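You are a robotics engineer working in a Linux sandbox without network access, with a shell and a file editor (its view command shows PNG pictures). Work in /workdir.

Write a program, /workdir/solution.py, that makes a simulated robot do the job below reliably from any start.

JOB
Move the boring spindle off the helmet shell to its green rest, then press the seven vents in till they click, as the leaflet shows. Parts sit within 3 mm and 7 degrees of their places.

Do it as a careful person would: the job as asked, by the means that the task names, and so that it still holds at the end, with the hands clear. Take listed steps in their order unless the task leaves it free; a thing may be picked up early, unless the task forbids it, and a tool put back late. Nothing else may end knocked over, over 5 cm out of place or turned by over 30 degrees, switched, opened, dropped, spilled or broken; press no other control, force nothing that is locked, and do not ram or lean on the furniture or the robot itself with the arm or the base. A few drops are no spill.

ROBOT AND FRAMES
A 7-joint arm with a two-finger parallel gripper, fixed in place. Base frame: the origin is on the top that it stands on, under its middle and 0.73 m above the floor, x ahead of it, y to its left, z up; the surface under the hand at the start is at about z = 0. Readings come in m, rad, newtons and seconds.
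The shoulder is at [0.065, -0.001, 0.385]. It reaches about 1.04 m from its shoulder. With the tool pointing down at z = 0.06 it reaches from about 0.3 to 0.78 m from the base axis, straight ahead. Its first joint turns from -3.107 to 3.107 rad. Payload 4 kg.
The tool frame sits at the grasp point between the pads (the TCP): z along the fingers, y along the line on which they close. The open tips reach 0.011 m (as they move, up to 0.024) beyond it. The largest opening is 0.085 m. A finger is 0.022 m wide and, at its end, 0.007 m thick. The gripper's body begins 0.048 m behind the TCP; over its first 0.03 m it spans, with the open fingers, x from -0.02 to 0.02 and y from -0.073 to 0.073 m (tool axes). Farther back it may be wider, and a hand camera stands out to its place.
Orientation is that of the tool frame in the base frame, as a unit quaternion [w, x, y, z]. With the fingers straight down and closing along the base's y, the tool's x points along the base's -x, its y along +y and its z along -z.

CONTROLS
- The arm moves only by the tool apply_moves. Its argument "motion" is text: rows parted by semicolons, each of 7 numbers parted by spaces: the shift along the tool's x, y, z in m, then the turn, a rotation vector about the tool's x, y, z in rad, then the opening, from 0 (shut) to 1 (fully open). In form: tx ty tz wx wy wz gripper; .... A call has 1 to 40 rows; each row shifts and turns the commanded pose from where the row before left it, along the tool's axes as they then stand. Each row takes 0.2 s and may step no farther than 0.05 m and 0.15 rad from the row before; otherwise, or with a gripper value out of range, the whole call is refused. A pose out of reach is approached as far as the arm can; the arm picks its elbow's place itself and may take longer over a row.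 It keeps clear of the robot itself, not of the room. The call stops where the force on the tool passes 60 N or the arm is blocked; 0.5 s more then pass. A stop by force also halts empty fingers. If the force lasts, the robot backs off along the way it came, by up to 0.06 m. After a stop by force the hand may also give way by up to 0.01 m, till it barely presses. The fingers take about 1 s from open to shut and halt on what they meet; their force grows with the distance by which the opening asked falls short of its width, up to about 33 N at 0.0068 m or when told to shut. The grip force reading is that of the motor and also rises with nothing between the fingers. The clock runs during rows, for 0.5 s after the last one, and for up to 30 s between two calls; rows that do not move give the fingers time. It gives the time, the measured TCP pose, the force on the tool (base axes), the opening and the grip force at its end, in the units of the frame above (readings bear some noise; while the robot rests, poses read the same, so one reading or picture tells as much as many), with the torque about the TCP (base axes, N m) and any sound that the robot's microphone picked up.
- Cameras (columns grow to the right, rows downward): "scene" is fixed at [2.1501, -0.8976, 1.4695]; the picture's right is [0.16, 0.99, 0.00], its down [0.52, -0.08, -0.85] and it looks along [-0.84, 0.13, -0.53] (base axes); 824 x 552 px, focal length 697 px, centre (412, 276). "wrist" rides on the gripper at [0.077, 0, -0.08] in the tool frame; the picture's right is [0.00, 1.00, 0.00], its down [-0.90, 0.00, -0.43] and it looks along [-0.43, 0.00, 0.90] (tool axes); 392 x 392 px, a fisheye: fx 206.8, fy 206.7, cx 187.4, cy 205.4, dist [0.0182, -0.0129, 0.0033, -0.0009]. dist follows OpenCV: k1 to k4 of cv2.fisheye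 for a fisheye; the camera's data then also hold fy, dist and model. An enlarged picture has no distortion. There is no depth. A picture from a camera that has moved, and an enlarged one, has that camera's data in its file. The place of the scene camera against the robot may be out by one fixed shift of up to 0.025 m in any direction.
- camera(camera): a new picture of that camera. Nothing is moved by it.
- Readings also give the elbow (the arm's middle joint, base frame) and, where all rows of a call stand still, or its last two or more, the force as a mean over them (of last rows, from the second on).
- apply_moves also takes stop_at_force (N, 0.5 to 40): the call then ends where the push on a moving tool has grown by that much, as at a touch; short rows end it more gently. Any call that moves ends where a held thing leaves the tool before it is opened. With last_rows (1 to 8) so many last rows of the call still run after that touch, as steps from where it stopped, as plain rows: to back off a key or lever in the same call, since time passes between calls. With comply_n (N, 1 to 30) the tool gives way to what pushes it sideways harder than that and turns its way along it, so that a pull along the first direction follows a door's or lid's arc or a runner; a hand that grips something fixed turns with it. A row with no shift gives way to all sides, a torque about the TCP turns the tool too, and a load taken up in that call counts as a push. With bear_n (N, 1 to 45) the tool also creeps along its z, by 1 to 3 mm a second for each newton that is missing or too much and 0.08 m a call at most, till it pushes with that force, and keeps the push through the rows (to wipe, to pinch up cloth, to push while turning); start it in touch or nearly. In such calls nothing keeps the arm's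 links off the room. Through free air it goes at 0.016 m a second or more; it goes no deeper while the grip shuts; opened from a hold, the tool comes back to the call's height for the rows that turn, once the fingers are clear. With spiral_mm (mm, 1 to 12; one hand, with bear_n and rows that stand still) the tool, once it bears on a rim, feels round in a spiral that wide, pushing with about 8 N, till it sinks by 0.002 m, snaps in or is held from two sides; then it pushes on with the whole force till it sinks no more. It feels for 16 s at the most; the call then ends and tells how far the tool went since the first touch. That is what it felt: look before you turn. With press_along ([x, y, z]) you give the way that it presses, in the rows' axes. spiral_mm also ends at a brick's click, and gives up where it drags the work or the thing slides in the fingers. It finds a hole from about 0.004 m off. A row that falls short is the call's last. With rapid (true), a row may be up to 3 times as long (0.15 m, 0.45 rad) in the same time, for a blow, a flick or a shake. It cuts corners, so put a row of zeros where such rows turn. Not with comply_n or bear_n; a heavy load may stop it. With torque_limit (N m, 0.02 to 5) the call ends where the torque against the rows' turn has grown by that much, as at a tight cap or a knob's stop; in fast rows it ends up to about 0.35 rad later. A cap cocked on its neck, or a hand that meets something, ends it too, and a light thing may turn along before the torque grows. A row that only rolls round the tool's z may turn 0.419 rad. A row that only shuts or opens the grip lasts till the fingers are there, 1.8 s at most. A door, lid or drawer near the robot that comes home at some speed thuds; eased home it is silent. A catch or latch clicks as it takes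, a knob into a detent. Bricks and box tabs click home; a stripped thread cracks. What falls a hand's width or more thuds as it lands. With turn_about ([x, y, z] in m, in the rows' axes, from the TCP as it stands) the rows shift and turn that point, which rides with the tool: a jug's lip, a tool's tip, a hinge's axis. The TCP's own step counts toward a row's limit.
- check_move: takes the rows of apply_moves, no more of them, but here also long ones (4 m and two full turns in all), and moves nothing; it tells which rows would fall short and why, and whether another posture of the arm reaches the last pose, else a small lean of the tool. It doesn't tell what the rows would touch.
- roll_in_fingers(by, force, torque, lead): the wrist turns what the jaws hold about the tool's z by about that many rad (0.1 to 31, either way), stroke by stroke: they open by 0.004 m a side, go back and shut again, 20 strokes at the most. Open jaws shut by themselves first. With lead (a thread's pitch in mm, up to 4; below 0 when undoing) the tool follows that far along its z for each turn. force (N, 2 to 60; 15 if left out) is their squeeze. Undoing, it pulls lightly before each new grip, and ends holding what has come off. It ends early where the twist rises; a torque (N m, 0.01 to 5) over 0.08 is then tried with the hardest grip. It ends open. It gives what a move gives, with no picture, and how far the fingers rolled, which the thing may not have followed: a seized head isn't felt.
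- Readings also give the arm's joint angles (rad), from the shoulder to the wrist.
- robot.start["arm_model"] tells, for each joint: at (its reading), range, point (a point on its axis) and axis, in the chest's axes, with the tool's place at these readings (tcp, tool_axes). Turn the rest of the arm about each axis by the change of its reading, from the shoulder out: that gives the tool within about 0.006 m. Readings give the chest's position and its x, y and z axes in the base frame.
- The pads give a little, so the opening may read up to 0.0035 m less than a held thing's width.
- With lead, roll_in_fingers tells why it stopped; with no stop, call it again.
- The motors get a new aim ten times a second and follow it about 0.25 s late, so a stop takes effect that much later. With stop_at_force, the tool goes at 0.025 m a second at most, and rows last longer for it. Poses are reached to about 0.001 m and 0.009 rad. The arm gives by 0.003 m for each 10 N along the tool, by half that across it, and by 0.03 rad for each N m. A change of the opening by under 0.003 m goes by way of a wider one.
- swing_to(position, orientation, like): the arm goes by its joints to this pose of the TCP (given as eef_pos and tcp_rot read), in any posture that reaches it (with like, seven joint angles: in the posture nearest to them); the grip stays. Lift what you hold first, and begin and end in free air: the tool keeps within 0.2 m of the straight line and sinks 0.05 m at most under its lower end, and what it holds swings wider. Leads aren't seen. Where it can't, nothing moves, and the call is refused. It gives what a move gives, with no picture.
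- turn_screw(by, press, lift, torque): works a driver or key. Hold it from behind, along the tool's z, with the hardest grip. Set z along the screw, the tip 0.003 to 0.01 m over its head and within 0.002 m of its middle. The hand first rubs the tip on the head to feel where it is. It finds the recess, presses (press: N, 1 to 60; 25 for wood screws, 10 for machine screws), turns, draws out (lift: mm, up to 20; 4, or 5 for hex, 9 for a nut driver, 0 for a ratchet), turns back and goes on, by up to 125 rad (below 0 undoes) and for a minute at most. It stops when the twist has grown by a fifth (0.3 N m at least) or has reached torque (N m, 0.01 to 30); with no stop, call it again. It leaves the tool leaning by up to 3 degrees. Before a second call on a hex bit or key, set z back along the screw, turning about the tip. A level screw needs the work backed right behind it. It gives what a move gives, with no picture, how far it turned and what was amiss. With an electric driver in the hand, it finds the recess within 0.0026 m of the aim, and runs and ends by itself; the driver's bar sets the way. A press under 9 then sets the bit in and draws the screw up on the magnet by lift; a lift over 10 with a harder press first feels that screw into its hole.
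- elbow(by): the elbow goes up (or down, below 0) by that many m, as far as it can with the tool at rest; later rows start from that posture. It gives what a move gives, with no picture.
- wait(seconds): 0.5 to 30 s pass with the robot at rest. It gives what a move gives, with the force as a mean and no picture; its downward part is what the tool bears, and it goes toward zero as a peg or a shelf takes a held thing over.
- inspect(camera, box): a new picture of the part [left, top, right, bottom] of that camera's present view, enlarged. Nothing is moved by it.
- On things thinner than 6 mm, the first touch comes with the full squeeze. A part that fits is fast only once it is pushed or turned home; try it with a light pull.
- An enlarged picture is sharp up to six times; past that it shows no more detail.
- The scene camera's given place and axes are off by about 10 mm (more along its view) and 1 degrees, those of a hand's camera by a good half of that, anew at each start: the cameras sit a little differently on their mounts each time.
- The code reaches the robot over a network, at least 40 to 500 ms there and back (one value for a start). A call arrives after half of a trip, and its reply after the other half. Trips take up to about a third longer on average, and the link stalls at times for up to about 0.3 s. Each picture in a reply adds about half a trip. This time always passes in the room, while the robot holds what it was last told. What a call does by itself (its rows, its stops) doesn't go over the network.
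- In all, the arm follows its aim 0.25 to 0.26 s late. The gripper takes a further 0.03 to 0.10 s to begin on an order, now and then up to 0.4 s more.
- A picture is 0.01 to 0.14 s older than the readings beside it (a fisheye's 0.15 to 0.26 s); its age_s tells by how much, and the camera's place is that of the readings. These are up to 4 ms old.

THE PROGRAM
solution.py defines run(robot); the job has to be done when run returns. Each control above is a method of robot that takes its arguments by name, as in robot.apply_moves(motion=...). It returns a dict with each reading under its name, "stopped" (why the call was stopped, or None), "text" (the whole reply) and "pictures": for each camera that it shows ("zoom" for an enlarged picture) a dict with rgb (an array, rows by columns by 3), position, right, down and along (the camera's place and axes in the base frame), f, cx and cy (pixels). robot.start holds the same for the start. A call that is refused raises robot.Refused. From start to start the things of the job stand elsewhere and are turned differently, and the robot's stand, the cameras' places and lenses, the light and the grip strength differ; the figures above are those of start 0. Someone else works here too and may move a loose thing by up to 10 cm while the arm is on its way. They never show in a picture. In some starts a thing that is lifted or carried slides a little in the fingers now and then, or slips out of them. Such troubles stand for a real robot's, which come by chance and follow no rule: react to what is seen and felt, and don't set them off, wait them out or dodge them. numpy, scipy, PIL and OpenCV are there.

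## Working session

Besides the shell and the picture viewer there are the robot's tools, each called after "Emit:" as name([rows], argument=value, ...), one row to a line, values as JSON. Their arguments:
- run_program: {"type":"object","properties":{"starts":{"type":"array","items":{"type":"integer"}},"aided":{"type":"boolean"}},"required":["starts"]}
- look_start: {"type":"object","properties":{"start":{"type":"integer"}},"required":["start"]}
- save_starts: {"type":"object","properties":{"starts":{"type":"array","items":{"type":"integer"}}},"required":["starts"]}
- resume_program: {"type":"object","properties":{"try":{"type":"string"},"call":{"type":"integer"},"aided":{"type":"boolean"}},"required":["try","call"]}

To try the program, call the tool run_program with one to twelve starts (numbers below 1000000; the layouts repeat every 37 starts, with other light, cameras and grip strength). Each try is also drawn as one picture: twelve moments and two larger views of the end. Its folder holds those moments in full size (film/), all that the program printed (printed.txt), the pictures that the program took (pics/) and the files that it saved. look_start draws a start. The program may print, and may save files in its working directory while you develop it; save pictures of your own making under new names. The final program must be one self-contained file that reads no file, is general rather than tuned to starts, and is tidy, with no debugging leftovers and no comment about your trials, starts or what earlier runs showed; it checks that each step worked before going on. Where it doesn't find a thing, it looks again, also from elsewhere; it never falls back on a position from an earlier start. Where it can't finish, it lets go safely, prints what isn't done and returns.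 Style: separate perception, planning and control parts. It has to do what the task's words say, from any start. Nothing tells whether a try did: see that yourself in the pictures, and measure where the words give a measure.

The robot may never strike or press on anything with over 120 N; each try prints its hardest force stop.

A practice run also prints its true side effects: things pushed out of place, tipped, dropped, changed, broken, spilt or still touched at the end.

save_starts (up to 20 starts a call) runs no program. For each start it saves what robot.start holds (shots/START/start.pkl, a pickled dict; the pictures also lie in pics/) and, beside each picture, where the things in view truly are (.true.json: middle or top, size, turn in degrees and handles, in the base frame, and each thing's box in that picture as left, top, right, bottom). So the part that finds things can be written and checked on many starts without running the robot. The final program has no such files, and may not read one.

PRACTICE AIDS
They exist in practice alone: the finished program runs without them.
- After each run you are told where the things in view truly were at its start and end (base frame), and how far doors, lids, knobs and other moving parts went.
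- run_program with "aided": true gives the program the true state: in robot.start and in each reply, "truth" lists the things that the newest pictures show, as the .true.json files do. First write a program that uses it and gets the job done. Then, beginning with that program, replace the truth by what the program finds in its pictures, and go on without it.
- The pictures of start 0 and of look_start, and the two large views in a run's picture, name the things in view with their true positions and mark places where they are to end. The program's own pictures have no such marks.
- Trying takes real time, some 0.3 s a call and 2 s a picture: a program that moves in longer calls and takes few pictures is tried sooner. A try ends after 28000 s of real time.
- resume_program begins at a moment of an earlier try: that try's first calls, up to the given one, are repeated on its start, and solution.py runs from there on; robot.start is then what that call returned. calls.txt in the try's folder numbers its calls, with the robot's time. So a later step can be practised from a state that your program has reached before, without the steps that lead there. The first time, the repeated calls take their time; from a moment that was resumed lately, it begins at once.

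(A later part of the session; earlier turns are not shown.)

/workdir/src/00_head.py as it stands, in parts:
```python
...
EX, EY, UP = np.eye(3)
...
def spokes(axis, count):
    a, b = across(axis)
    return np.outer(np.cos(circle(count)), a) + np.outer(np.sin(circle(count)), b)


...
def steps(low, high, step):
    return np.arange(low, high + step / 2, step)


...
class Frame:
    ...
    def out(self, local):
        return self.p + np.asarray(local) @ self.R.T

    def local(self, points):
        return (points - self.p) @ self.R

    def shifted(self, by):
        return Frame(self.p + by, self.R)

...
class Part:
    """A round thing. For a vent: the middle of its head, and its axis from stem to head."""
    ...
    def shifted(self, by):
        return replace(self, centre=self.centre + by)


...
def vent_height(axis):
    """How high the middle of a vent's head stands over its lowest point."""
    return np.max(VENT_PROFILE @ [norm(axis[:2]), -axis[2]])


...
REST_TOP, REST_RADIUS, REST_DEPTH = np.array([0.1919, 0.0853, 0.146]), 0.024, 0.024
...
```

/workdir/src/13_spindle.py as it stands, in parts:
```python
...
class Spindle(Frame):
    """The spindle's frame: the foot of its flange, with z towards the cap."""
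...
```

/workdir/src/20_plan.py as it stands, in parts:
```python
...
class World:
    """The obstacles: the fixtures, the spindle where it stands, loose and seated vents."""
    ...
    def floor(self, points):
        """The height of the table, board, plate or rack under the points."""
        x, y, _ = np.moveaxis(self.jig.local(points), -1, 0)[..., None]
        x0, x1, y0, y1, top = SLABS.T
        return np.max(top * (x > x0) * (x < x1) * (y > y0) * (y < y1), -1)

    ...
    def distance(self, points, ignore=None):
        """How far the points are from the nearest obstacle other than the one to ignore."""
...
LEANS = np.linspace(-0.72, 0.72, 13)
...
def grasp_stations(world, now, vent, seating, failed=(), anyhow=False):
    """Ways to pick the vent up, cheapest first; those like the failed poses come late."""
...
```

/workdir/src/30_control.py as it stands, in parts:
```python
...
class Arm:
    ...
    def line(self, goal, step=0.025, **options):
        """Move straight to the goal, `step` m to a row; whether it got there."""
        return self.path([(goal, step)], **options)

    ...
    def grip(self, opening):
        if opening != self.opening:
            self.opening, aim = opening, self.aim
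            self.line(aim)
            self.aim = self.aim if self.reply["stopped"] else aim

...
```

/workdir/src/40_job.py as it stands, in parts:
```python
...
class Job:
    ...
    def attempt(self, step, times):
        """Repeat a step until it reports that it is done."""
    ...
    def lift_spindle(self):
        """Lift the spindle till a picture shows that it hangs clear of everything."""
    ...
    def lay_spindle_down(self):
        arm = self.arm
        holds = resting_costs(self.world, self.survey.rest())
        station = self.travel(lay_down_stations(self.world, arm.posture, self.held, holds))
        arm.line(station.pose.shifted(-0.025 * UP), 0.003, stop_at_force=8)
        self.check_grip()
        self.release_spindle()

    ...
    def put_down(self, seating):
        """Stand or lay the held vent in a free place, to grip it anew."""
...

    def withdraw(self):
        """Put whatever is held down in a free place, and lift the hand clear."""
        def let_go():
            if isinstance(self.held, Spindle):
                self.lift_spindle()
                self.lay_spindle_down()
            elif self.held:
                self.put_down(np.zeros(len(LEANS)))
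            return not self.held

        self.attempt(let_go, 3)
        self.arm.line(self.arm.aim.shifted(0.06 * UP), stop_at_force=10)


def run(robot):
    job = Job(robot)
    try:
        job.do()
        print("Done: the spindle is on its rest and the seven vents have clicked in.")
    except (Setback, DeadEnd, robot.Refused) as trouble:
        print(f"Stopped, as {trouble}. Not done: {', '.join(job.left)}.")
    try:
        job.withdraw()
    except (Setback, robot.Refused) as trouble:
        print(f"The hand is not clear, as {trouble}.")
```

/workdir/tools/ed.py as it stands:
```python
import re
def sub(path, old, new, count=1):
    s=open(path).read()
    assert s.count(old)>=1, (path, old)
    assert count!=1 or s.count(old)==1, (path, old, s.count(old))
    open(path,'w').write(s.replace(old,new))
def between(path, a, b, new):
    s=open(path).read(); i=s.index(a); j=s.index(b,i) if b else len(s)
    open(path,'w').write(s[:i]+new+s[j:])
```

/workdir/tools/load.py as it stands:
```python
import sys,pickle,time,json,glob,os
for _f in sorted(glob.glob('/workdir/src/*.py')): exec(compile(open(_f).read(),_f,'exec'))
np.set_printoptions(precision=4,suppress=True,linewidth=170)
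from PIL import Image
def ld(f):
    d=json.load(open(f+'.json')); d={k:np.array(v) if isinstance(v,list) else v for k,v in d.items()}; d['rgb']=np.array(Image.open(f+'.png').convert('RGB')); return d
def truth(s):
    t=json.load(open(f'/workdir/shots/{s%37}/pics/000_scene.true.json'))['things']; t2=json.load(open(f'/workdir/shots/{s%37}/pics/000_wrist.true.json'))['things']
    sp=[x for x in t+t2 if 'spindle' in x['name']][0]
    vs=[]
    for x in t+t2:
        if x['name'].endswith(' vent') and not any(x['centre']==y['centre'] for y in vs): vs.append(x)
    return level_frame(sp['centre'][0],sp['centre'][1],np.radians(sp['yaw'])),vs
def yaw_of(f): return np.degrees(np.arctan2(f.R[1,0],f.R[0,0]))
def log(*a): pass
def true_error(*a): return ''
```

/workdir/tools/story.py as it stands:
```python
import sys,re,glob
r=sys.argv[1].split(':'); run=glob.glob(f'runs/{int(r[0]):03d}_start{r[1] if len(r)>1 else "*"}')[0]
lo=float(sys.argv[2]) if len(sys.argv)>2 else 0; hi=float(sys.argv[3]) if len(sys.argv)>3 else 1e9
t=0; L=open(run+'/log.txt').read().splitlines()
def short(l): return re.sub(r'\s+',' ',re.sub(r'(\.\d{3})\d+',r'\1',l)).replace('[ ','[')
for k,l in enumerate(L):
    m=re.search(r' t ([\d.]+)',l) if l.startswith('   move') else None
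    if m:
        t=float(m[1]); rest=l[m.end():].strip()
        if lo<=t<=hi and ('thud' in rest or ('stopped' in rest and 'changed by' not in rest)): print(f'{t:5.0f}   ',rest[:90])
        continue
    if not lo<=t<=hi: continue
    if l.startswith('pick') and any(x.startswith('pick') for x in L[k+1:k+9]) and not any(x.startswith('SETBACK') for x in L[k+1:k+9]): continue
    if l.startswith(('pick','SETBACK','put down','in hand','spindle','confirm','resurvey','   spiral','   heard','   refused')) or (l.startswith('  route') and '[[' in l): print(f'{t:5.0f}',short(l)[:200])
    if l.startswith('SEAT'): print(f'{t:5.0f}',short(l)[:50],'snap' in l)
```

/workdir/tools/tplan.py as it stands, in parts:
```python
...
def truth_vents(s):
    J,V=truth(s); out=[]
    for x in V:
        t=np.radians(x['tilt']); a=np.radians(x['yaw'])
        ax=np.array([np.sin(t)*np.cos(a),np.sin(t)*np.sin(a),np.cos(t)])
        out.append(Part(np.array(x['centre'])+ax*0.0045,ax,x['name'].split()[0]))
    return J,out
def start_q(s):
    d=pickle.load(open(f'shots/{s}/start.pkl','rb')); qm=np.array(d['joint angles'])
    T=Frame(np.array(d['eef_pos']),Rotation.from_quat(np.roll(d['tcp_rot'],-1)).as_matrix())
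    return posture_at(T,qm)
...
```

```bash
cd /workdir && cat > /tmp/tmap.py <<'EOF'
exec(open('/workdir/tools/tplan.py').read().split("if __name__")[0])
s=int(sys.argv[1]); J,V=truth_vents(s); print(s,J.p,yaw_of(J),'base in J',J.local(np.zeros(3)),[np.round(J.local(v.centre)[:2],2).tolist() for v in V])
w=World(J); w.spindle=Spindle(J.out(REST_TOP),J.R); q=start_q(s); r=np.random.default_rng(0)
for y in steps(-0.32,0.34,0.04)[::-1]:
    o=f'{y:5.2f} '
    for x in steps(-0.56,0.56,0.04):
        p=J.out([x,y,0]); t=np.radians(r.choice([180,90,62])); a=r.uniform(0,7); ax=np.array([np.sin(t)*np.cos(a),np.sin(t)*np.sin(a),np.cos(t)])
        p[2]=w.floor(p+0.008*spokes(UP,6)).max()+vent_height(ax)
        if w.distance(p[None]+0.007*UP)[0]<0.011: o+='#'; continue
        v=Part(p,ax,'red'); w.loose=[v]; st=grasp_stations(w,q,v,np.zeros(13),(),True); w.loose=[]
        o+='X' if not st else 'p' if st[0].cost>22 else '.'
    print(o,flush=True)
EOF
(timeout 570 python /tmp/tmap.py 31 > /tmp/a1.txt &  timeout 570 python /tmp/tmap.py 10 > /tmp/a2.txt; wait); cat /tmp/a1.txt /tmp/a2.txt
```

```text
31 [0.327 0.237 0.   ] -89.99999999999999 base in J [ 0.237 -0.327  0.   ] [[-0.26, 0.13], [0.06, 0.18], [-0.29, 0.02], [0.34, 0.1], [-0.18, -0.2], [0.39, 0.02], [-0.32, 0.14]]
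 0.32 ############p.....pp.........
 0.28 ############p................
 0.24 ############.................
 0.20 ############p................
 0.16 #ppppp.p.ppp............#....
 0.12 p...........ppppp............
 0.08 p..........######XX#p........
 0.04 pp.........#######p.#........
-0.00 ..........p#######.pp........
-0.04 ...........#######p.p........
-0.08 p..........######p..#........
-0.12 ...........p.#p#p...p........
-0.16 ................p............
-0.20 ...............p....p........
-0.24 ................XX#####......
-0.28 ..............p.XX#####.p....
-0.32 ...............pX######......
10 [ 0.488 -0.026  0.   ] -45.00000000000001 base in J [-0.3635 -0.3267  0.    ] [[-0.24, -0.16], [0.26, -0.01], [-0.3, -0.01], [0.36, -0.01], [-0.02, 0.23], [0.17, -0.21], [-0.07, -0.16]]
 0.32 ############p........ppppXXXX
 0.28 ############...........pppXXX
 0.24 ############p.............XXX
 0.20 ############.............pppX
 0.16 #pppp...p..p............#.ppp
 0.12 p...........pp.pp..pX.....ppp
 0.08 ...........######XX#p.....pp.
 0.04 ...........#######p.#.....p..
-0.00 ..........p#######..p.......p
-0.04 p..........#######..p......pp
-0.08 ..........p######p..#........
-0.12 p.pp.........#p#.............
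-0.16 X.XX.......................pp
-0.20 XXXXXX.......................
-0.24 XXX#####.....................
-0.28 XXX#####.....................
-0.32 XX######p....................
```

```bash
cd /workdir && python - <<'EOF'
exec(open('tools/ed.py').read())
J='src/40_job.py'
between(J,'    def withdraw(self):','def run(robot):','''    def withdraw(self):
        """Put whatever is held down, in a free place if there is one, and lift the hand clear."""
        arm = self.arm

        def let_go():
            if isinstance(self.held, Spindle):
                self.lift_spindle()
                self.lay_spindle_down()
            elif self.held:
                self.put_down(np.zeros(len(LEANS)))
            return not self.held

        try:
            self.attempt(let_go, 3)
        except Setback:
            arm.line(arm.aim.shifted(-arm.aim.p[2] * UP), 0.01, stop_at_force=5)
            arm.grip(arm.width + 0.015)
        arm.line(arm.aim.shifted(0.06 * UP), stop_at_force=10)


''')
sub(J,'''    try:
        job.withdraw()
    except (Setback, robot.Refused) as trouble:''','''    try:
        job.withdraw()
    except robot.Refused as trouble:''')
EOF
python tools/build.py
```

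```text
2231 lines
```

Emit:
run_program(starts=[25,26,29,30,31,32,33,34,35,36,6,20], aided=true)

```text
start 25: the program ran to its end; ended at 492 s after 300 calls; force stops 0; side effects: none; picture: runs/020_start25/film.png
truly, at the start (base frame, m): boring spindle middle [0.488, -0.026, 0.242], turned -45.0 degrees; red vent middle [0.277, 0.156, 0.021], turned 100.0 degrees; blue vent middle [0.766, -0.233, 0.021], turned -130.0 degrees; yellow vent middle [0.354, 0.243, 0.021], turned -169.0 degrees; yellow vent middle [0.501, -0.319, 0.011], turned 111.0 degrees; blue vent middle [0.265, -0.071, 0.011], turned -6.0 degrees; red vent middle [0.723, -0.345, 0.021], turned 160.0 degrees; white vent middle [0.405, 0.17, 0.022], turned -110.0 degrees
truly, at the end (base frame, m): boring spindle middle [0.685, -0.101, 0.206], turned -44.0 degrees; red vent middle [0.549, -0.041, 0.169], turned -145.0 degrees; blue vent middle [0.452, -0.061, 0.169], turned 92.0 degrees; yellow vent middle [0.472, 0.034, 0.168], turned -119.0 degrees; yellow vent middle [0.426, -0.009, 0.169], turned 43.0 degrees; blue vent middle [0.526, 0.013, 0.168], turned -75.0 degrees; red vent middle [0.502, -0.081, 0.168], turned 117.0 degrees; white vent middle [0.488, -0.026, 0.183], turned -123.0 degrees; helmet shell jig middle [0.513, -0.049, 0.095], turned -45.0 degrees; shell vent kit board middle [0.497, -0.04, 0.011], turned -45.0 degrees
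calibrated [ 0.4876 -0.0253  0.    ] -45.0351590394841
SETBACK what was held slipped out of the fingers
SETBACK what was held slipped out of the fingers
SETBACK what was held slipped out of the fingers
Done: the spindle is on its rest and the seven vents have clicked in.

start 26: the program ran to its end; ended at 1038 s after 521 calls; force stops 0; side effects: none; picture: runs/020_start26/film.png
truly, at the start (base frame, m): boring spindle middle [0.413, 0.277, 0.242], turned 0.0 degrees; red vent middle [0.146, 0.244, 0.021], turned -68.0 degrees; blue vent middle [0.471, 0.077, 0.011], turned 1.0 degrees; yellow vent middle [0.185, 0.378, 0.024], turned 0.0 degrees; yellow vent middle [0.778, 0.256, 0.021], turned 175.0 degrees; blue vent middle [0.12, 0.396, 0.021], turned -93.0 degrees; red vent middle [0.575, 0.097, 0.011], turned 88.0 degrees; white vent middle [0.133, 0.185, 0.021], turned 138.0 degrees
truly, at the end (base frame, m): boring spindle middle [0.605, 0.363, 0.206], turned 0.0 degrees; red vent middle [0.146, 0.244, 0.021], turned -68.0 degrees; blue vent middle [0.471, 0.077, 0.011], turned 1.0 degrees; yellow vent middle [0.185, 0.377, 0.024], turned -22.0 degrees; yellow vent middle [0.357, 0.245, 0.168], turned 33.0 degrees; blue vent middle [0.12, 0.397, 0.021], turned -93.0 degrees; red vent middle [0.575, 0.097, 0.011], turned 88.0 degrees; white vent middle [0.413, 0.277, 0.183], turned 85.0 degrees; shell vent leaflet middle [0.09, 0.545, 0.133], turned 0.0 degrees; helmet shell jig middle [0.447, 0.278, 0.095], turned 0.0 degrees; shell vent kit board middle [0.43, 0.273, 0.011], turned 0.0 degrees
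calibrated [0.413  0.2778 0.    ] 0.18629093930192953
SETBACK what was held slipped out of the fingers
resurvey [ 0.5266 -0.5858 -0.7673] [0.2419 0.37   0.1375 0.1245 0.2284 0.4499]
SETBACK the grip on the vent failed
SETBACK the grip on the vent failed
SETBACK the grip on the vent failed
SETBACK the grip on the vent failed
SETBACK the grip on the vent failed
SETBACK the grip on the vent failed
SETBACK the grip on the vent failed
SETBACK the grip on the vent failed
SETBACK the grip on the vent failed
SETBACK the grip on the vent failed
SETBACK the grip on the vent failed
SETBACK the grip on the vent failed
SETBACK the grip on the vent failed
SETBACK the grip on the vent failed
SETBACK the grip on the vent failed
SETBACK the grip on the vent failed
SETBACK the grip on the vent failed
SETBACK the grip on the vent failed
SETBACK the grip on the vent failed
SETBACK the grip on the vent failed
SETBACK the grip on the vent failed
SETBACK the vent has been moved
SETBACK the grip on the vent failed
SETBACK the grip on the vent failed
SETBACK the grip on the vent failed
SETBACK the grip on the vent failed
SETBACK the grip on the vent failed
SETBACK the grip on the vent failed
SETBACK the grip on the vent failed
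SETBACK the grip on the vent failed
SETBACK the grip on the vent failed
SETBACK the grip on the vent failed
Stopped, as the grip on the vent failed. Not done: yellow vent, blue vent, blue vent, red vent, red vent.

start 29: the program ran to its end; ended at 619 s after 405 calls; force stops 0; side effects: none; picture: runs/020_start29/film.png
truly, at the start (base frame, m): boring spindle middle [0.363, 0.327, 0.242], turned 0.0 degrees; red vent middle [0.095, 0.364, 0.021], turned 146.0 degrees; blue vent middle [0.403, 0.122, 0.011], turned 175.0 degrees; yellow vent middle [0.047, 0.463, 0.021], turned -36.0 degrees; yellow vent middle [0.682, 0.15, 0.011], turned -94.0 degrees; blue vent middle [0.402, 0.514, 0.012], turned 178.0 degrees; red vent middle [0.723, 0.414, 0.021], turned 114.0 degrees; white vent middle [0.059, 0.293, 0.021], turned -157.0 degrees
truly, at the end (base frame, m): boring spindle middle [0.555, 0.413, 0.206], turned 0.0 degrees; red vent middle [0.417, 0.359, 0.168], turned 151.0 degrees; blue vent middle [0.363, 0.277, 0.168], turned -179.0 degrees; yellow vent middle [0.307, 0.295, 0.168], turned -160.0 degrees; yellow vent middle [0.309, 0.358, 0.168], turned -140.0 degrees; blue vent middle [0.363, 0.381, 0.168], turned 114.0 degrees; red vent middle [0.412, 0.298, 0.168], turned 37.0 degrees; white vent middle [0.363, 0.327, 0.183], turned 105.0 degrees; helmet shell jig middle [0.398, 0.328, 0.095], turned 0.0 degrees; shell vent kit board middle [0.38, 0.323, 0.011], turned 0.0 degrees
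calibrated [0.3629 0.3281 0.    ] 0.13421469827532895
SETBACK what was held slipped out of the fingers
put down [0.5134 0.1185 0.013 ] [ 0.0023 -1.      0.    ]
put down [0.5134 0.1185 0.0165] [0. 0. 1.]
put down [0.4874 0.5434 0.013 ] [-1.     -0.0023  0.    ]
put down [0.5124 0.5435 0.0165] [-0. -0.  1.]
Done: the spindle is on its rest and the seven vents have clicked in.

start 30: the program ran to its end; ended at 561 s after 332 calls; force stops 0; side effects: none; picture: runs/020_start30/film.png
truly, at the start (base frame, m): boring spindle middle [0.364, 0.327, 0.242], turned 0.0 degrees; red vent middle [0.156, 0.121, 0.011], turned 50.0 degrees; blue vent middle [0.383, 0.15, 0.011], turned 82.0 degrees; yellow vent middle [0.199, 0.135, 0.011], turned 87.0 degrees; yellow vent middle [0.646, 0.466, 0.021], turned -118.0 degrees; blue vent middle [0.07, 0.35, 0.021], turned -75.0 degrees; red vent middle [0.497, 0.143, 0.011], turned -153.0 degrees; white vent middle [0.04, 0.251, 0.021], turned -167.0 degrees
truly, at the end (base frame, m): boring spindle middle [0.555, 0.413, 0.206], turned -1.0 degrees; red vent middle [0.418, 0.359, 0.168], turned 148.0 degrees; blue vent middle [0.363, 0.381, 0.168], turned 131.0 degrees; yellow vent middle [0.309, 0.358, 0.168], turned -141.0 degrees; yellow vent middle [0.307, 0.295, 0.168], turned -15.0 degrees; blue vent middle [0.362, 0.276, 0.169], turned -73.0 degrees; red vent middle [0.413, 0.298, 0.169], turned -135.0 degrees; white vent middle [0.363, 0.327, 0.183], turned 129.0 degrees; helmet shell jig middle [0.398, 0.328, 0.095], turned 0.0 degrees; shell vent kit board middle [0.38, 0.323, 0.011], turned 0.0 degrees
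calibrated [0.3628 0.3273 0.    ] -0.020414621772474852
SETBACK what was held slipped out of the fingers
put down [0.2878 0.1173 0.0139] [-0.0004 -1.     -0.    ]
put down [0.4378 0.0922 0.0165] [-0.  0.  1.]
SETBACK the vent has been moved
Done: the spindle is on its rest and the seven vents have clicked in.

start 31: the program ran to its end; ended at 393 s after 250 calls; force stops 0; side effects: none; picture: runs/020_start31/film.png
truly, at the start (base frame, m): boring spindle middle [0.327, 0.237, 0.242], turned -90.0 degrees; red vent middle [0.461, 0.502, 0.021], turned -64.0 degrees; blue vent middle [0.504, 0.175, 0.011], turned 20.0 degrees; yellow vent middle [0.345, 0.525, 0.021], turned -75.0 degrees; yellow vent middle [0.429, -0.103, 0.021], turned -77.0 degrees; blue vent middle [0.122, 0.414, 0.011], turned 5.0 degrees; red vent middle [0.346, -0.15, 0.021], turned 3.0 degrees; white vent middle [0.463, 0.558, 0.021], turned -168.0 degrees; helmet shell jig middle [0.328, 0.203, 0.095], turned -90.0 degrees
truly, at the end (base frame, m): boring spindle middle [0.413, 0.045, 0.206], turned -90.0 degrees; red vent middle [0.359, 0.183, 0.169], turned -127.0 degrees; blue vent middle [0.381, 0.237, 0.168], turned 80.0 degrees; yellow vent middle [0.295, 0.293, 0.168], turned -16.0 degrees; yellow vent middle [0.358, 0.291, 0.168], turned -22.0 degrees; blue vent middle [0.276, 0.238, 0.168], turned 28.0 degrees; red vent middle [0.298, 0.188, 0.168], turned 15.0 degrees; white vent middle [0.327, 0.237, 0.183], turned -131.0 degrees; helmet shell jig middle [0.328, 0.203, 0.095], turned -90.0 degrees; shell vent kit board middle [0.323, 0.22, 0.011], turned -90.0 degrees
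calibrated [0.3266 0.2365 0.    ] -89.95021162419118
Done: the spindle is on its rest and the seven vents have clicked in.

start 32: the program ran to its end; ended at 542 s after 330 calls; force stops 0; side effects: none; picture: runs/020_start32/film.png
truly, at the start (base frame, m): boring spindle middle [0.488, -0.026, 0.242], turned -45.0 degrees; red vent middle [0.389, -0.191, 0.011], turned -128.0 degrees; blue vent middle [0.743, -0.183, 0.021], turned 50.0 degrees; yellow vent middle [0.235, 0.141, 0.021], turned -159.0 degrees; yellow vent middle [0.611, -0.363, 0.021], turned -146.0 degrees; blue vent middle [0.204, -0.03, 0.011], turned -110.0 degrees; red vent middle [0.473, -0.279, 0.011], turned 71.0 degrees; white vent middle [0.287, -0.069, 0.011], turned 44.0 degrees; helmet shell jig middle [0.513, -0.049, 0.095], turned -45.0 degrees; shell vent kit board middle [0.497, -0.04, 0.011], turned -45.0 degrees
truly, at the end (base frame, m): boring spindle middle [0.685, -0.1, 0.206], turned -45.0 degrees; red vent middle [0.549, -0.042, 0.169], turned -172.0 degrees; blue vent middle [0.452, -0.061, 0.169], turned -156.0 degrees; yellow vent middle [0.472, 0.034, 0.168], turned 28.0 degrees; yellow vent middle [0.426, -0.009, 0.168], turned 106.0 degrees; blue vent middle [0.526, 0.013, 0.168], turned -89.0 degrees; red vent middle [0.502, -0.081, 0.169], turned 90.0 degrees; white vent middle [0.488, -0.026, 0.183], turned 95.0 degrees; helmet shell jig middle [0.513, -0.049, 0.095], turned -45.0 degrees; shell vent kit board middle [0.497, -0.04, 0.011], turned -45.0 degrees
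calibrated [ 0.4875 -0.0244  0.    ] -45.054126505568306
SETBACK what was held slipped out of the fingers
put down [ 0.2859 -0.1196  0.013 ] [-0.7078 -0.7064 -0.    ]
put down [ 0.3212 -0.155   0.0165] [-0.  0.  1.]
Done: the spindle is on its rest and the seven vents have clicked in.

start 33: the program ran to its end; ended at 489 s after 298 calls; force stops 0; side effects: none; picture: runs/020_start33/film.png
truly, at the start (base frame, m): boring spindle middle [0.364, 0.327, 0.242], turned 0.0 degrees; red vent middle [0.412, 0.127, 0.011], turned -130.0 degrees; blue vent middle [0.676, 0.187, 0.021], turned -49.0 degrees; yellow vent middle [0.04, 0.391, 0.021], turned 2.0 degrees; yellow vent middle [0.648, 0.405, 0.021], turned 128.0 degrees; blue vent middle [0.086, 0.342, 0.021], turned 58.0 degrees; red vent middle [0.755, 0.305, 0.021], turned -80.0 degrees; white vent middle [0.097, 0.266, 0.021], turned 43.0 degrees; helmet shell jig middle [0.398, 0.328, 0.095], turned 0.0 degrees; shell vent leaflet middle [0.04, 0.595, 0.133], turned 0.0 degrees
truly, at the end (base frame, m): boring spindle middle [0.555, 0.413, 0.206], turned 0.0 degrees; red vent middle [0.418, 0.359, 0.168], turned -92.0 degrees; blue vent middle [0.363, 0.277, 0.168], turned -136.0 degrees; yellow vent middle [0.307, 0.295, 0.168], turned 8.0 degrees; yellow vent middle [0.309, 0.358, 0.168], turned 174.0 degrees; blue vent middle [0.363, 0.381, 0.168], turned -1.0 degrees; red vent middle [0.413, 0.298, 0.169], turned -133.0 degrees; white vent middle [0.364, 0.327, 0.183], turned 1.0 degrees; helmet shell jig middle [0.398, 0.328, 0.095], turned 0.0 degrees; shell vent kit board middle [0.38, 0.323, 0.011], turned 0.0 degrees
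calibrated [0.3631 0.3274 0.    ] 0.1414278265618444
put down [0.4886 0.1177 0.013 ] [-0.7054 -0.7089 -0.    ]
put down [0.4886 0.1177 0.0165] [0. 0. 1.]
Done: the spindle is on its rest and the seven vents have clicked in.

start 34: the program ran to its end; ended at 600 s after 352 calls; force stops 0; side effects: none; picture: runs/020_start34/film.png
truly, at the start (base frame, m): boring spindle middle [0.488, -0.026, 0.242], turned -45.0 degrees; red vent middle [0.26, -0.067, 0.011], turned -76.0 degrees; blue vent middle [0.703, -0.303, 0.021], turned 52.0 degrees; yellow vent middle [0.245, 0.104, 0.021], turned -53.0 degrees; yellow vent middle [0.498, -0.318, 0.011], turned 102.0 degrees; blue vent middle [0.216, -0.047, 0.011], turned -110.0 degrees; red vent middle [0.585, -0.317, 0.021], turned 160.0 degrees; white vent middle [0.266, 0.153, 0.021], turned 171.0 degrees
truly, at the end (base frame, m): boring spindle middle [0.685, -0.1, 0.206], turned -45.0 degrees; red vent middle [0.549, -0.041, 0.169], turned 105.0 degrees; blue vent middle [0.526, 0.013, 0.168], turned 63.0 degrees; yellow vent middle [0.472, 0.034, 0.168], turned -101.0 degrees; yellow vent middle [0.426, -0.009, 0.168], turned -131.0 degrees; blue vent middle [0.452, -0.061, 0.168], turned -145.0 degrees; red vent middle [0.502, -0.081, 0.168], turned 170.0 degrees; white vent middle [0.488, -0.026, 0.183], turned 125.0 degrees; helmet shell jig middle [0.513, -0.049, 0.095], turned -45.0 degrees; shell vent kit board middle [0.497, -0.04, 0.011], turned -45.0 degrees
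calibrated [ 0.4876 -0.0246  0.    ] -44.9683496505159
SETBACK what was held slipped out of the fingers
SETBACK what was held slipped out of the fingers
put down [ 0.569  -0.2261  0.0333] [-0.5424 -0.8389  0.0449]
put down [ 0.4453 -0.2792  0.0168] [-0.  0.  1.]
Done: the spindle is on its rest and the seven vents have clicked in.

start 35: the program ran to its end; ended at 580 s after 335 calls; force stops 0; side effects: none; picture: runs/020_start35/film.png
truly, at the start (base frame, m): boring spindle middle [0.488, -0.026, 0.242], turned -45.0 degrees; red vent middle [0.293, 0.166, 0.021], turned 169.0 degrees; blue vent middle [0.683, -0.303, 0.021], turned -131.0 degrees; yellow vent middle [0.402, 0.161, 0.021], turned 83.0 degrees; yellow vent middle [0.468, -0.269, 0.011], turned -155.0 degrees; blue vent middle [0.205, 0.092, 0.021], turned 153.0 degrees; red vent middle [0.647, -0.347, 0.021], turned 137.0 degrees; white vent middle [0.253, 0.106, 0.022], turned -133.0 degrees
truly, at the end (base frame, m): boring spindle middle [0.684, -0.101, 0.206], turned -45.0 degrees; red vent middle [0.549, -0.042, 0.168], turned 139.0 degrees; blue vent middle [0.452, -0.061, 0.169], turned 141.0 degrees; yellow vent middle [0.426, -0.009, 0.168], turned -4.0 degrees; yellow vent middle [0.472, 0.034, 0.168], turned -95.0 degrees; blue vent middle [0.526, 0.013, 0.168], turned -108.0 degrees; red vent middle [0.502, -0.081, 0.169], turned 89.0 degrees; white vent middle [0.488, -0.026, 0.183], turned 163.0 degrees; helmet shell jig middle [0.513, -0.049, 0.095], turned -45.0 degrees; shell vent kit board middle [0.497, -0.04, 0.011], turned -45.0 degrees
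calibrated [ 0.4882 -0.0248  0.    ] -45.055918505190434
put down [ 0.4455 -0.2793  0.0165] [-0.  0.  1.]
SETBACK what was held slipped out of the fingers
put down [0.3576 0.2688 0.023 ] [-0.7064  0.7078 -0.    ]
put down [0.34   0.2865 0.0265] [ 0. -0.  1.]
Done: the spindle is on its rest and the seven vents have clicked in.

start 36: the program ran to its end; ended at 652 s after 328 calls; force stops 0; side effects: none; picture: runs/020_start36/film.png
truly, at the start (base frame, m): boring spindle middle [0.417, 0.045, 0.242], turned -45.0 degrees; red vent middle [0.342, -0.11, 0.021], turned 21.0 degrees; blue vent middle [0.643, 0.131, 0.011], turned -155.0 degrees; yellow vent middle [0.531, 0.187, 0.011], turned 117.0 degrees; yellow vent middle [0.373, -0.175, 0.011], turned -19.0 degrees; blue vent middle [0.221, 0.305, 0.021], turned -48.0 degrees; red vent middle [0.699, -0.209, 0.021], turned -152.0 degrees; white vent middle [0.358, 0.264, 0.022], turned 87.0 degrees; helmet shell jig middle [0.442, 0.022, 0.095], turned -45.0 degrees
truly, at the end (base frame, m): boring spindle middle [0.614, -0.029, 0.206], turned -45.0 degrees; red vent middle [0.478, 0.029, 0.168], turned -168.0 degrees; blue vent middle [0.455, 0.084, 0.168], turned 84.0 degrees; yellow vent middle [0.401, 0.105, 0.168], turned 136.0 degrees; yellow vent middle [0.355, 0.062, 0.168], turned 83.0 degrees; blue vent middle [0.381, 0.01, 0.169], turned -110.0 degrees; red vent middle [0.431, -0.01, 0.168], turned 132.0 degrees; white vent middle [0.417, 0.045, 0.183], turned 63.0 degrees; helmet shell jig middle [0.442, 0.022, 0.095], turned -45.0 degrees; shell vent kit board middle [0.426, 0.03, 0.011], turned -45.0 degrees
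calibrated [0.417  0.0461 0.    ] -44.97023170666891
put down [ 0.5161 -0.1023  0.0275] [-0.  0. -1.]
put down [ 0.4984 -0.1553  0.033 ] [ 1.      0.0005 -0.    ]
put down [ 0.4984 -0.1553  0.0365] [0. 0. 1.]
Done: the spindle is on its rest and the seven vents have clicked in.

start 6: the program ran to its end; ended at 758 s after 391 calls; force stops 0; side effects: none; picture: runs/020_start6/film.png
truly, at the start (base frame, m): boring spindle middle [0.453, 0.01, 0.242], turned -45.0 degrees; red vent middle [0.299, 0.248, 0.022], turned -140.0 degrees; blue vent middle [0.532, -0.402, 0.011], turned 9.0 degrees; yellow vent middle [0.335, 0.313, 0.021], turned -108.0 degrees; yellow vent middle [0.67, 0.03, 0.011], turned 160.0 degrees; blue vent middle [0.164, 0.088, 0.021], turned 129.0 degrees; red vent middle [0.729, -0.228, 0.021], turned -85.0 degrees; white vent middle [0.569, 0.134, 0.011], turned -165.0 degrees
truly, at the end (base frame, m): boring spindle middle [0.649, -0.065, 0.206], turned -45.0 degrees; red vent middle [0.514, -0.006, 0.169], turned -133.0 degrees; blue vent middle [0.491, 0.048, 0.169], turned 40.0 degrees; yellow vent middle [0.39, 0.027, 0.168], turned -56.0 degrees; blue vent middle [0.416, -0.025, 0.169], turned 130.0 degrees; red vent middle [0.467, -0.046, 0.168], turned -122.0 degrees; white vent middle [0.453, 0.01, 0.183], turned 151.0 degrees; helmet shell jig middle [0.478, -0.014, 0.095], turned -45.0 degrees; shell vent kit board middle [0.462, -0.005, 0.011], turned -45.0 degrees
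calibrated [0.4533 0.0097 0.    ] -44.99402069808027
put down [ 0.4462 -0.2802  0.013 ] [-0.707  -0.7072 -0.    ]
put down [ 0.4463 -0.3156  0.0165] [ 0. -0.  1.]
put down [0.2694 0.2855 0.0265] [0. 0. 1.]
SETBACK what was held slipped out of the fingers
SETBACK what was held slipped out of the fingers
put down [0.3224 0.3031 0.0249] [-0.3987  0.7645  0.5065]
Done: the spindle is on its rest and the seven vents have clicked in.

start 20: the program ran to its end; ended at 483 s after 252 calls; force stops 0; side effects: none; picture: runs/020_start20/film.png
truly, at the start (base frame, m): boring spindle middle [0.264, 0.327, 0.242], turned 0.0 degrees; red vent middle [0.162, 0.134, 0.011], turned -165.0 degrees; blue vent middle [0.402, 0.134, 0.011], turned -79.0 degrees; yellow vent middle [0.239, 0.504, 0.011], turned 159.0 degrees; yellow vent middle [0.369, 0.502, 0.011], turned 18.0 degrees; blue vent middle [-0.04, 0.264, 0.021], turned -147.0 degrees; red vent middle [0.521, 0.235, 0.021], turned 6.0 degrees; white vent middle [0.067, 0.392, 0.022], turned -98.0 degrees
truly, at the end (base frame, m): boring spindle middle [0.455, 0.413, 0.206], turned 0.0 degrees; red vent middle [0.317, 0.359, 0.169], turned 14.0 degrees; blue vent middle [0.262, 0.276, 0.169], turned -110.0 degrees; yellow vent middle [0.209, 0.358, 0.169], turned -137.0 degrees; yellow vent middle [0.207, 0.295, 0.168], turned -12.0 degrees; blue vent middle [0.263, 0.381, 0.169], turned 100.0 degrees; red vent middle [0.312, 0.298, 0.169], turned 19.0 degrees; white vent middle [0.263, 0.327, 0.183], turned -136.0 degrees; helmet shell jig middle [0.298, 0.328, 0.095], turned 0.0 degrees; shell vent kit board middle [0.28, 0.323, 0.011], turned 0.0 degrees
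calibrated [0.2634 0.3273 0.    ] -0.043960505987766386
SETBACK the vent has been moved
Done: the spindle is on its rest and the seven vents have clicked in.
```

```bash
cd /workdir; python tools/story.py 20:26 | head -44 | cut -c1-230; grep -B12 -A3 -m2 "grip on the vent failed" runs/020_start26/log.txt | sed 's/q \[[^]]*\]//' | cut -c1-220; python - <<'EOF'
import json
for x in json.load(open('/workdir/shots/26/pics/000_scene.true.json'))['things']+json.load(open('/workdir/shots/26/pics/000_wrist.true.json'))['things']:
    if 'yellow' in x['name']: print(x)
EOF
ls runs/020_start26/pics/*.png | tail -3
```

```text
   56 pick spindle 0.337 [0. 0. 0.112] [0. 0. -1.] 0.085
   56 confirm spindle 0.699 [0.001 -0.000 -0.001] 0.365
   68 spindle in hand 0.63 [-1.087 0.356 112.129] [0.335 0.214] centre [0.413 0.277 0.280] 0.242 [([0.413, 0.277, 0.281], 0.0, 0)] [-0.01, -0.02, 0.01]
   68  route 1 [[-0.0, -0.0, 0.31], [0.19, 0.08, 0.28]]
   73 SETBACK what was held slipped out of the fingers
   94 spindle 0.64 [0.498 0.332 0.215 ] 38.228 [0.495 0.370 0.785] [([0.498, 0.331, 0.216], -3.0, 38)]
  111 resurvey [0.526 -0.585 -0.767] [0.241 0.37 0.137 0.124 0.228 0.449]
  222 pick spindle 3.181 [-0.072 -0. 0.026] [0.965 -0. -0.258] 0.085
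  222 confirm spindle 0.739 [0.000 -0.000 0.000] 0.479
  233 spindle in hand 0.71 [-72.441 2.017 28.685] [73.243 -0.803] centre [0.498 0.332 0.251] 36.782 [([0.498, 0.332, 0.252], -3.0, 37)] [-0.04, 0.0, -0.01]
  233  route 1 [[0.09, 0.07, 0.25], [0.19, 0.1, 0.26]]
  239 spindle in hand 0.77 [-72.410 2.020 28.258] [73.439 -0.830] centre [0.605 0.362 0.252] 0.587 [([0.604, 0.363, 0.252], 0.0, 1)] [-0.03, 0.0, -0.01]
  243 spindle in hand 0.76 [-72.622 1.610 28.317] [73.510 -0.739] centre [0.604 0.362 0.232] 0.245 [([0.604, 0.363, 0.232], 0.0, 1)] [-0.01, 0.03, 0.0]
  248 spindle in hand 0.77 [-72.793 1.733 28.934] [73.340 -0.760] centre [0.605 0.362 0.205] 0.238 [([0.605, 0.362, 0.206], 0.0, 1)] [-0.1, -0.25, 0.0]
  254 confirm spindle 0.842 [-0.000 0.001 0.000] 0.800
  276 pick white [0.132 0.185 0.025] [0.004 0.002 1. ] cost 2.347 held [-0.008 0. 0.02 ] [0.495 0. -0.868] 0.042 J [-0.280 -0.091 0.025]
  282 in hand 0.87 [-0.007 0.000 0.019] [0.506 -0.001 -0.862] expected [-0.008 0. 0.02 ] [0.495 0. -0.868] | true whi err [0.4 0.8 -1.1] tilt 0 (mine 0) yaw 138.0
  282  route 3 [[-0.28, -0.09, 0.05], [-0.26, -0.08, 0.1], [-0.15, 0.02, 0.21], [-0.01, 0.04, 0.24]]
  292 in hand 0.58 [-0.008 0.001 0.022] [0.500 -0.009 -0.865] expected [-0.007 0.000 0.019] [0.506 -0.001 -0.862] | true whi err [0.5 0.7 -0.7] tilt 1 (mine 1) yaw 87.0
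  295 in hand 0.6 [-0.008 0.001 0.022] [0.500 -0.006 -0.865] expected [-0.008 0.001 0.022] [0.500 -0.009 -0.865] | true whi err [0.9 1.3 -0.9] tilt 1 (mine 0) yaw 86.0
  311 SEAT 0.62 white [0.523 0.502 1.269] proud 0.001 ti True
  319 pick yellow [0.186 0.375 0.037] [0.007 -0.001 1. ] cost 1.199 held [-0.008 0. 0.019] [0.334 0. -0.942] 0.042 J [-0.226 0.098 0.037]
  324 pick yellow [0.184 0.379 0.037] [-0.033 -0.019 0.999] cost 1.018 held [-0.008 -0. 0.019] [0.373 0. -0.927] 0.042 J [-0.228 0.102 0.037]
  333 SETBACK the grip on the vent failed
  336 pick yellow [0.184 0.379 0.037] [-0.033 -0.019 0.999] cost 1.154 held [-0.008 -0. 0.019] [0.296 0. -0.955] 0.042 J [-0.228 0.102 0.037]
  341 pick yellow [0.182 0.377 0.037] [-0.031 -0.032 0.999 ] cost 1.115 held [-0.008 0. 0.019] [0.300 0. -0.953] 0.042 J [-0.229 0.100 0.037]
  350 SETBACK the grip on the vent failed
  366 pick yellow [0.777 0.256 0.025] [-0.016 -0.001 0.999] cost 1.050 held [0.007 -0. 0.02 ] [-0.407 0. -0.913] 0.042 J [0.364 -0.022 0.025]
  373 in hand 0.81 [0.006 0.000 0.022] [-0.412 -0. -0.911] expected [0.007 -0. 0.02 ] [-0.407 0. -0.913] | true yel err [0.1 1.1 1.3] tilt 0 (mine 1) yaw 175.0
  373  route 3 [[0.36, -0.02, 0.05], [0.14, -0.08, 0.18], [-0.01, 0.06, 0.26], [-0.05, 0.04, 0.23]]
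  388 in hand 0.67 [0.007 0.000 0.021] [-0.415 0.005 -0.909] expected [0.006 0.000 0.022] [-0.412 -0. -0.911] | true yel err [1.1 0.8 -0.3] tilt 30 (mine 29) yaw 33.0
  404 SEAT 0.62 yellow [-0.07 0.242 -0.326] proud -0.000 True
  411 pick yellow [0.182 0.377 0.037] [-0.031 -0.032 0.999 ] cost 0.930 held [0.007 0. 0.019] [-0.217 0. -0.976 ] 0.042 J [-0.229 0.100 0.037]
  418 pick yellow [0.19 0.382 0.037] [0.006 0.005 1. ] cost 0.756 held [0.009 0. 0.019] [-0.165 -0. -0.986] 0.042 J [-0.222 0.105 0.037]
  427 SETBACK the grip on the vent failed
  434 pick yellow [0.194 0.379 0.037] [0.014 0.002 0.999] cost 0.839 held [0.008 0. 0.019] [-0.244 0. -0.969] 0.042 J [-0.218 0.102 0.037]
  443 SETBACK the grip on the vent failed
  448 pick yellow [0.194 0.379 0.037] [0.014 0.002 0.999] cost 0.988 held [0. -0. 0.019] [0.012 -0. -0.999] 0.042 J [-0.218 0.102 0.037]
  454 pick yellow [0.189 0.375 0.037] [0.008 -0.007 0.999] cost 0.866 held [0. 0. 0.019] [0.011 0. -0.999] 0.042 J [-0.223 0.098 0.037]
  463 SETBACK the grip on the vent failed
  466 pick yellow [0.189 0.375 0.037] [0.008 -0.007 0.999] cost 0.936 held [0.007 0. 0.019] [-0.076 -0. -0.997] 0.042 J [-0.223 0.098 0.037]
  472 pick yellow [0.187 0.372 0.037] [0.006 -0.012 0.999] cost 0.892 held [0.007 -0. 0.019] [-0.073 0. -0.997] 0.042 J [-0.225 0.095 0.037]
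  481 SETBACK the grip on the vent failed
  488 pick yellow [0.187 0.372 0.037] [0.006 -0.012 0.999] cost 1.241 held [-0.008 -0. 0.019] [0.271 0. -0.962] 0.042 J [-0.225 0.095 0.037]
   like [ 0.9303  0.6943  0.      1.851  -0.4212  0.818   2.4056] off 0.058
   move [0.2214 0.3711 0.1573] miss [-0.0217  0.3854 -0.3766] F [-0.4, 0.6, 0.1] w 0.0415  t 317.3 
   like [ 0.9644  0.7851  0.      1.8941 -0.4975  0.6903  2.4698] off 0.005705707823456807
   move [0.2045 0.3733 0.1103] miss [ 0.0354 -0.1285 -0.292 ] F [0.7, 0.6, -0.2] w 0.0415  t 318.7 
pick yellow [0.1867 0.3757 0.0375] [ 0.0076 -0.001   1.    ] cost 1.1992406498258918 held [-0.008   0.      0.0195] [ 0.3348  0.     -0.9423] 0.042 J [-0.226   0.0986  0.0375]
  saw yellow 0.89 [0.1853 0.3791 0.0285] [-0.0339 -0.0191  0.9992] | true yel err [ 0.5  1.1 -0. ] tilt 0 (mine 2) yaw 0.0
   move [0.202  0.3776 0.1105] miss [ 0.2133  0.4216 -0.0669] F [1.1, -0.2, -0.4] w 0.0415  t 323.8 
pick yellow [0.184  0.3792 0.0377] [-0.0339 -0.0191  0.9992] cost 1.0186368737183276 held [-0.008  -0.      0.0195] [ 0.3735  0.     -0.9276] 0.042 J [-0.2286  0.1022  0.0377]
   move [0.1832 0.3788 0.0588] miss [ 0.4135  0.2278 -0.5936] F [-1.0, -0.3, -0.4] w 0.0415  t 327.2 
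   move [0.1832 0.3788 0.0588] miss [1.5135 0.4278 1.7064] F [-0.1, -1.1, 4.5] w 0.0  t 328.9 
   move [0.1832 0.3788 0.0588] miss [1.4135 0.6278 1.8064] F [1.2, 0.8, 0.1] w 0.0424  t 331.0 
   move [0.202  0.3776 0.1105] miss [ 0.6133  0.3216 -1.3669] F [-0.3, 1.0, -0.3] w 0.0424  t 332.6 
SETBACK the grip on the vent failed
   move [0.1941 0.3848 0.1118] miss [0.1956 0.3526 0.0306] F [0.8, 0.3, -0.1] w 0.0424  t 336.1 
pick yellow [0.184  0.3792 0.0377] [-0.0339 -0.0191  0.9992] cost 1.1543415244134512 held [-0.008  -0.      0.0195] [ 0.2962  0.     -0.9551] 0.042 J [-0.2286  0.1022  0.0377]
  saw yellow 0.91 [0.185  0.3788 0.0275] [-0.0314 -0.032   0.999 ] | true yel err [ 0.1  1.  -1. ] tilt 0 (mine 3) yaw -1.0
   move [0.1932 0.3829 0.1118] miss [-0.0703  0.5235 -0.6981] F [0.0, 0.5, 0.1] w 0.0424  t 341.4 
pick yellow [0.1828 0.3777 0.0378] [-0.0314 -0.032   0.999 ] cost 1.1152380351835671 held [-0.008   0.      0.0195] [ 0.3004  0.     -0.9538] 0.042 J [-0.2299  0.1007  0.0378]
   move [0.1806 0.3762 0.0587] miss [-0.1967 -0.5741 -0.6758] F [-0.1, 0.5, 0.4] w 0.0424  t 344.9 
   move [0.1806 0.3762 0.0587] miss [ 1.6033 -0.9741  1.4242] F [2.1, -2.6, 3.7] w 0.0002  t 346.8 
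   move [0.1806 0.3762 0.0587] miss [ 1.4033 -0.7741  1.7242] F [0.5, 0.3, 0.7] w 0.0426  t 348.9 
   move [0.1932 0.3829 0.1118] miss [ 0.6297 -0.3765 -0.2981] F [-0.2, 0.6, -0.6] w 0.0426  t 350.3 
SETBACK the grip on the vent failed
  route 4 None
   like [ 0.8291  0.5475 -0.1893  1.542  -0.0833  0.6005  2.5576] off 0.04671255655720635
   move [0.3861 0.5371 0.3171] miss [0.4031 0.2422 0.1935] F [0.2, -0.2, -0.3] w 0.0426  t 353.9 
{'name': 'yellow vent', 'centre': [0.185, 0.378, 0.024], 'size': [0.024, 0.024, 0.022], 'yaw': 0.0, 'tilt': 0, 'foot_top_z': [0.013, 0.035]}
{'name': 'yellow vent', 'centre': [0.778, 0.256, 0.021], 'size': [0.024, 0.024, 0.022], 'yaw': 175.0, 'tilt': 0, 'foot_top_z': [0.01, 0.032], 'box': [707, 364, 716, 373]}
{'name': 'yellow vent', 'centre': [0.185, 0.378, 0.024], 'size': [0.024, 0.024, 0.022], 'yaw': 0.0, 'tilt': 0, 'foot_top_z': [0.013, 0.035], 'box': [263, 48, 275, 59]}
{'name': 'yellow vent', 'centre': [0.778, 0.256, 0.021], 'size': [0.024, 0.024, 0.022], 'yaw': 175.0, 'tilt': 0, 'foot_top_z': [0.01, 0.032]}
runs/020_start26/pics/538_zoom.png
runs/020_start26/pics/549_zoom.png
runs/020_start26/pics/563_zoom.pngException ignored on flushing sys.stdout:
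BrokenPipeError: [Errno 32] Broken pipe
```

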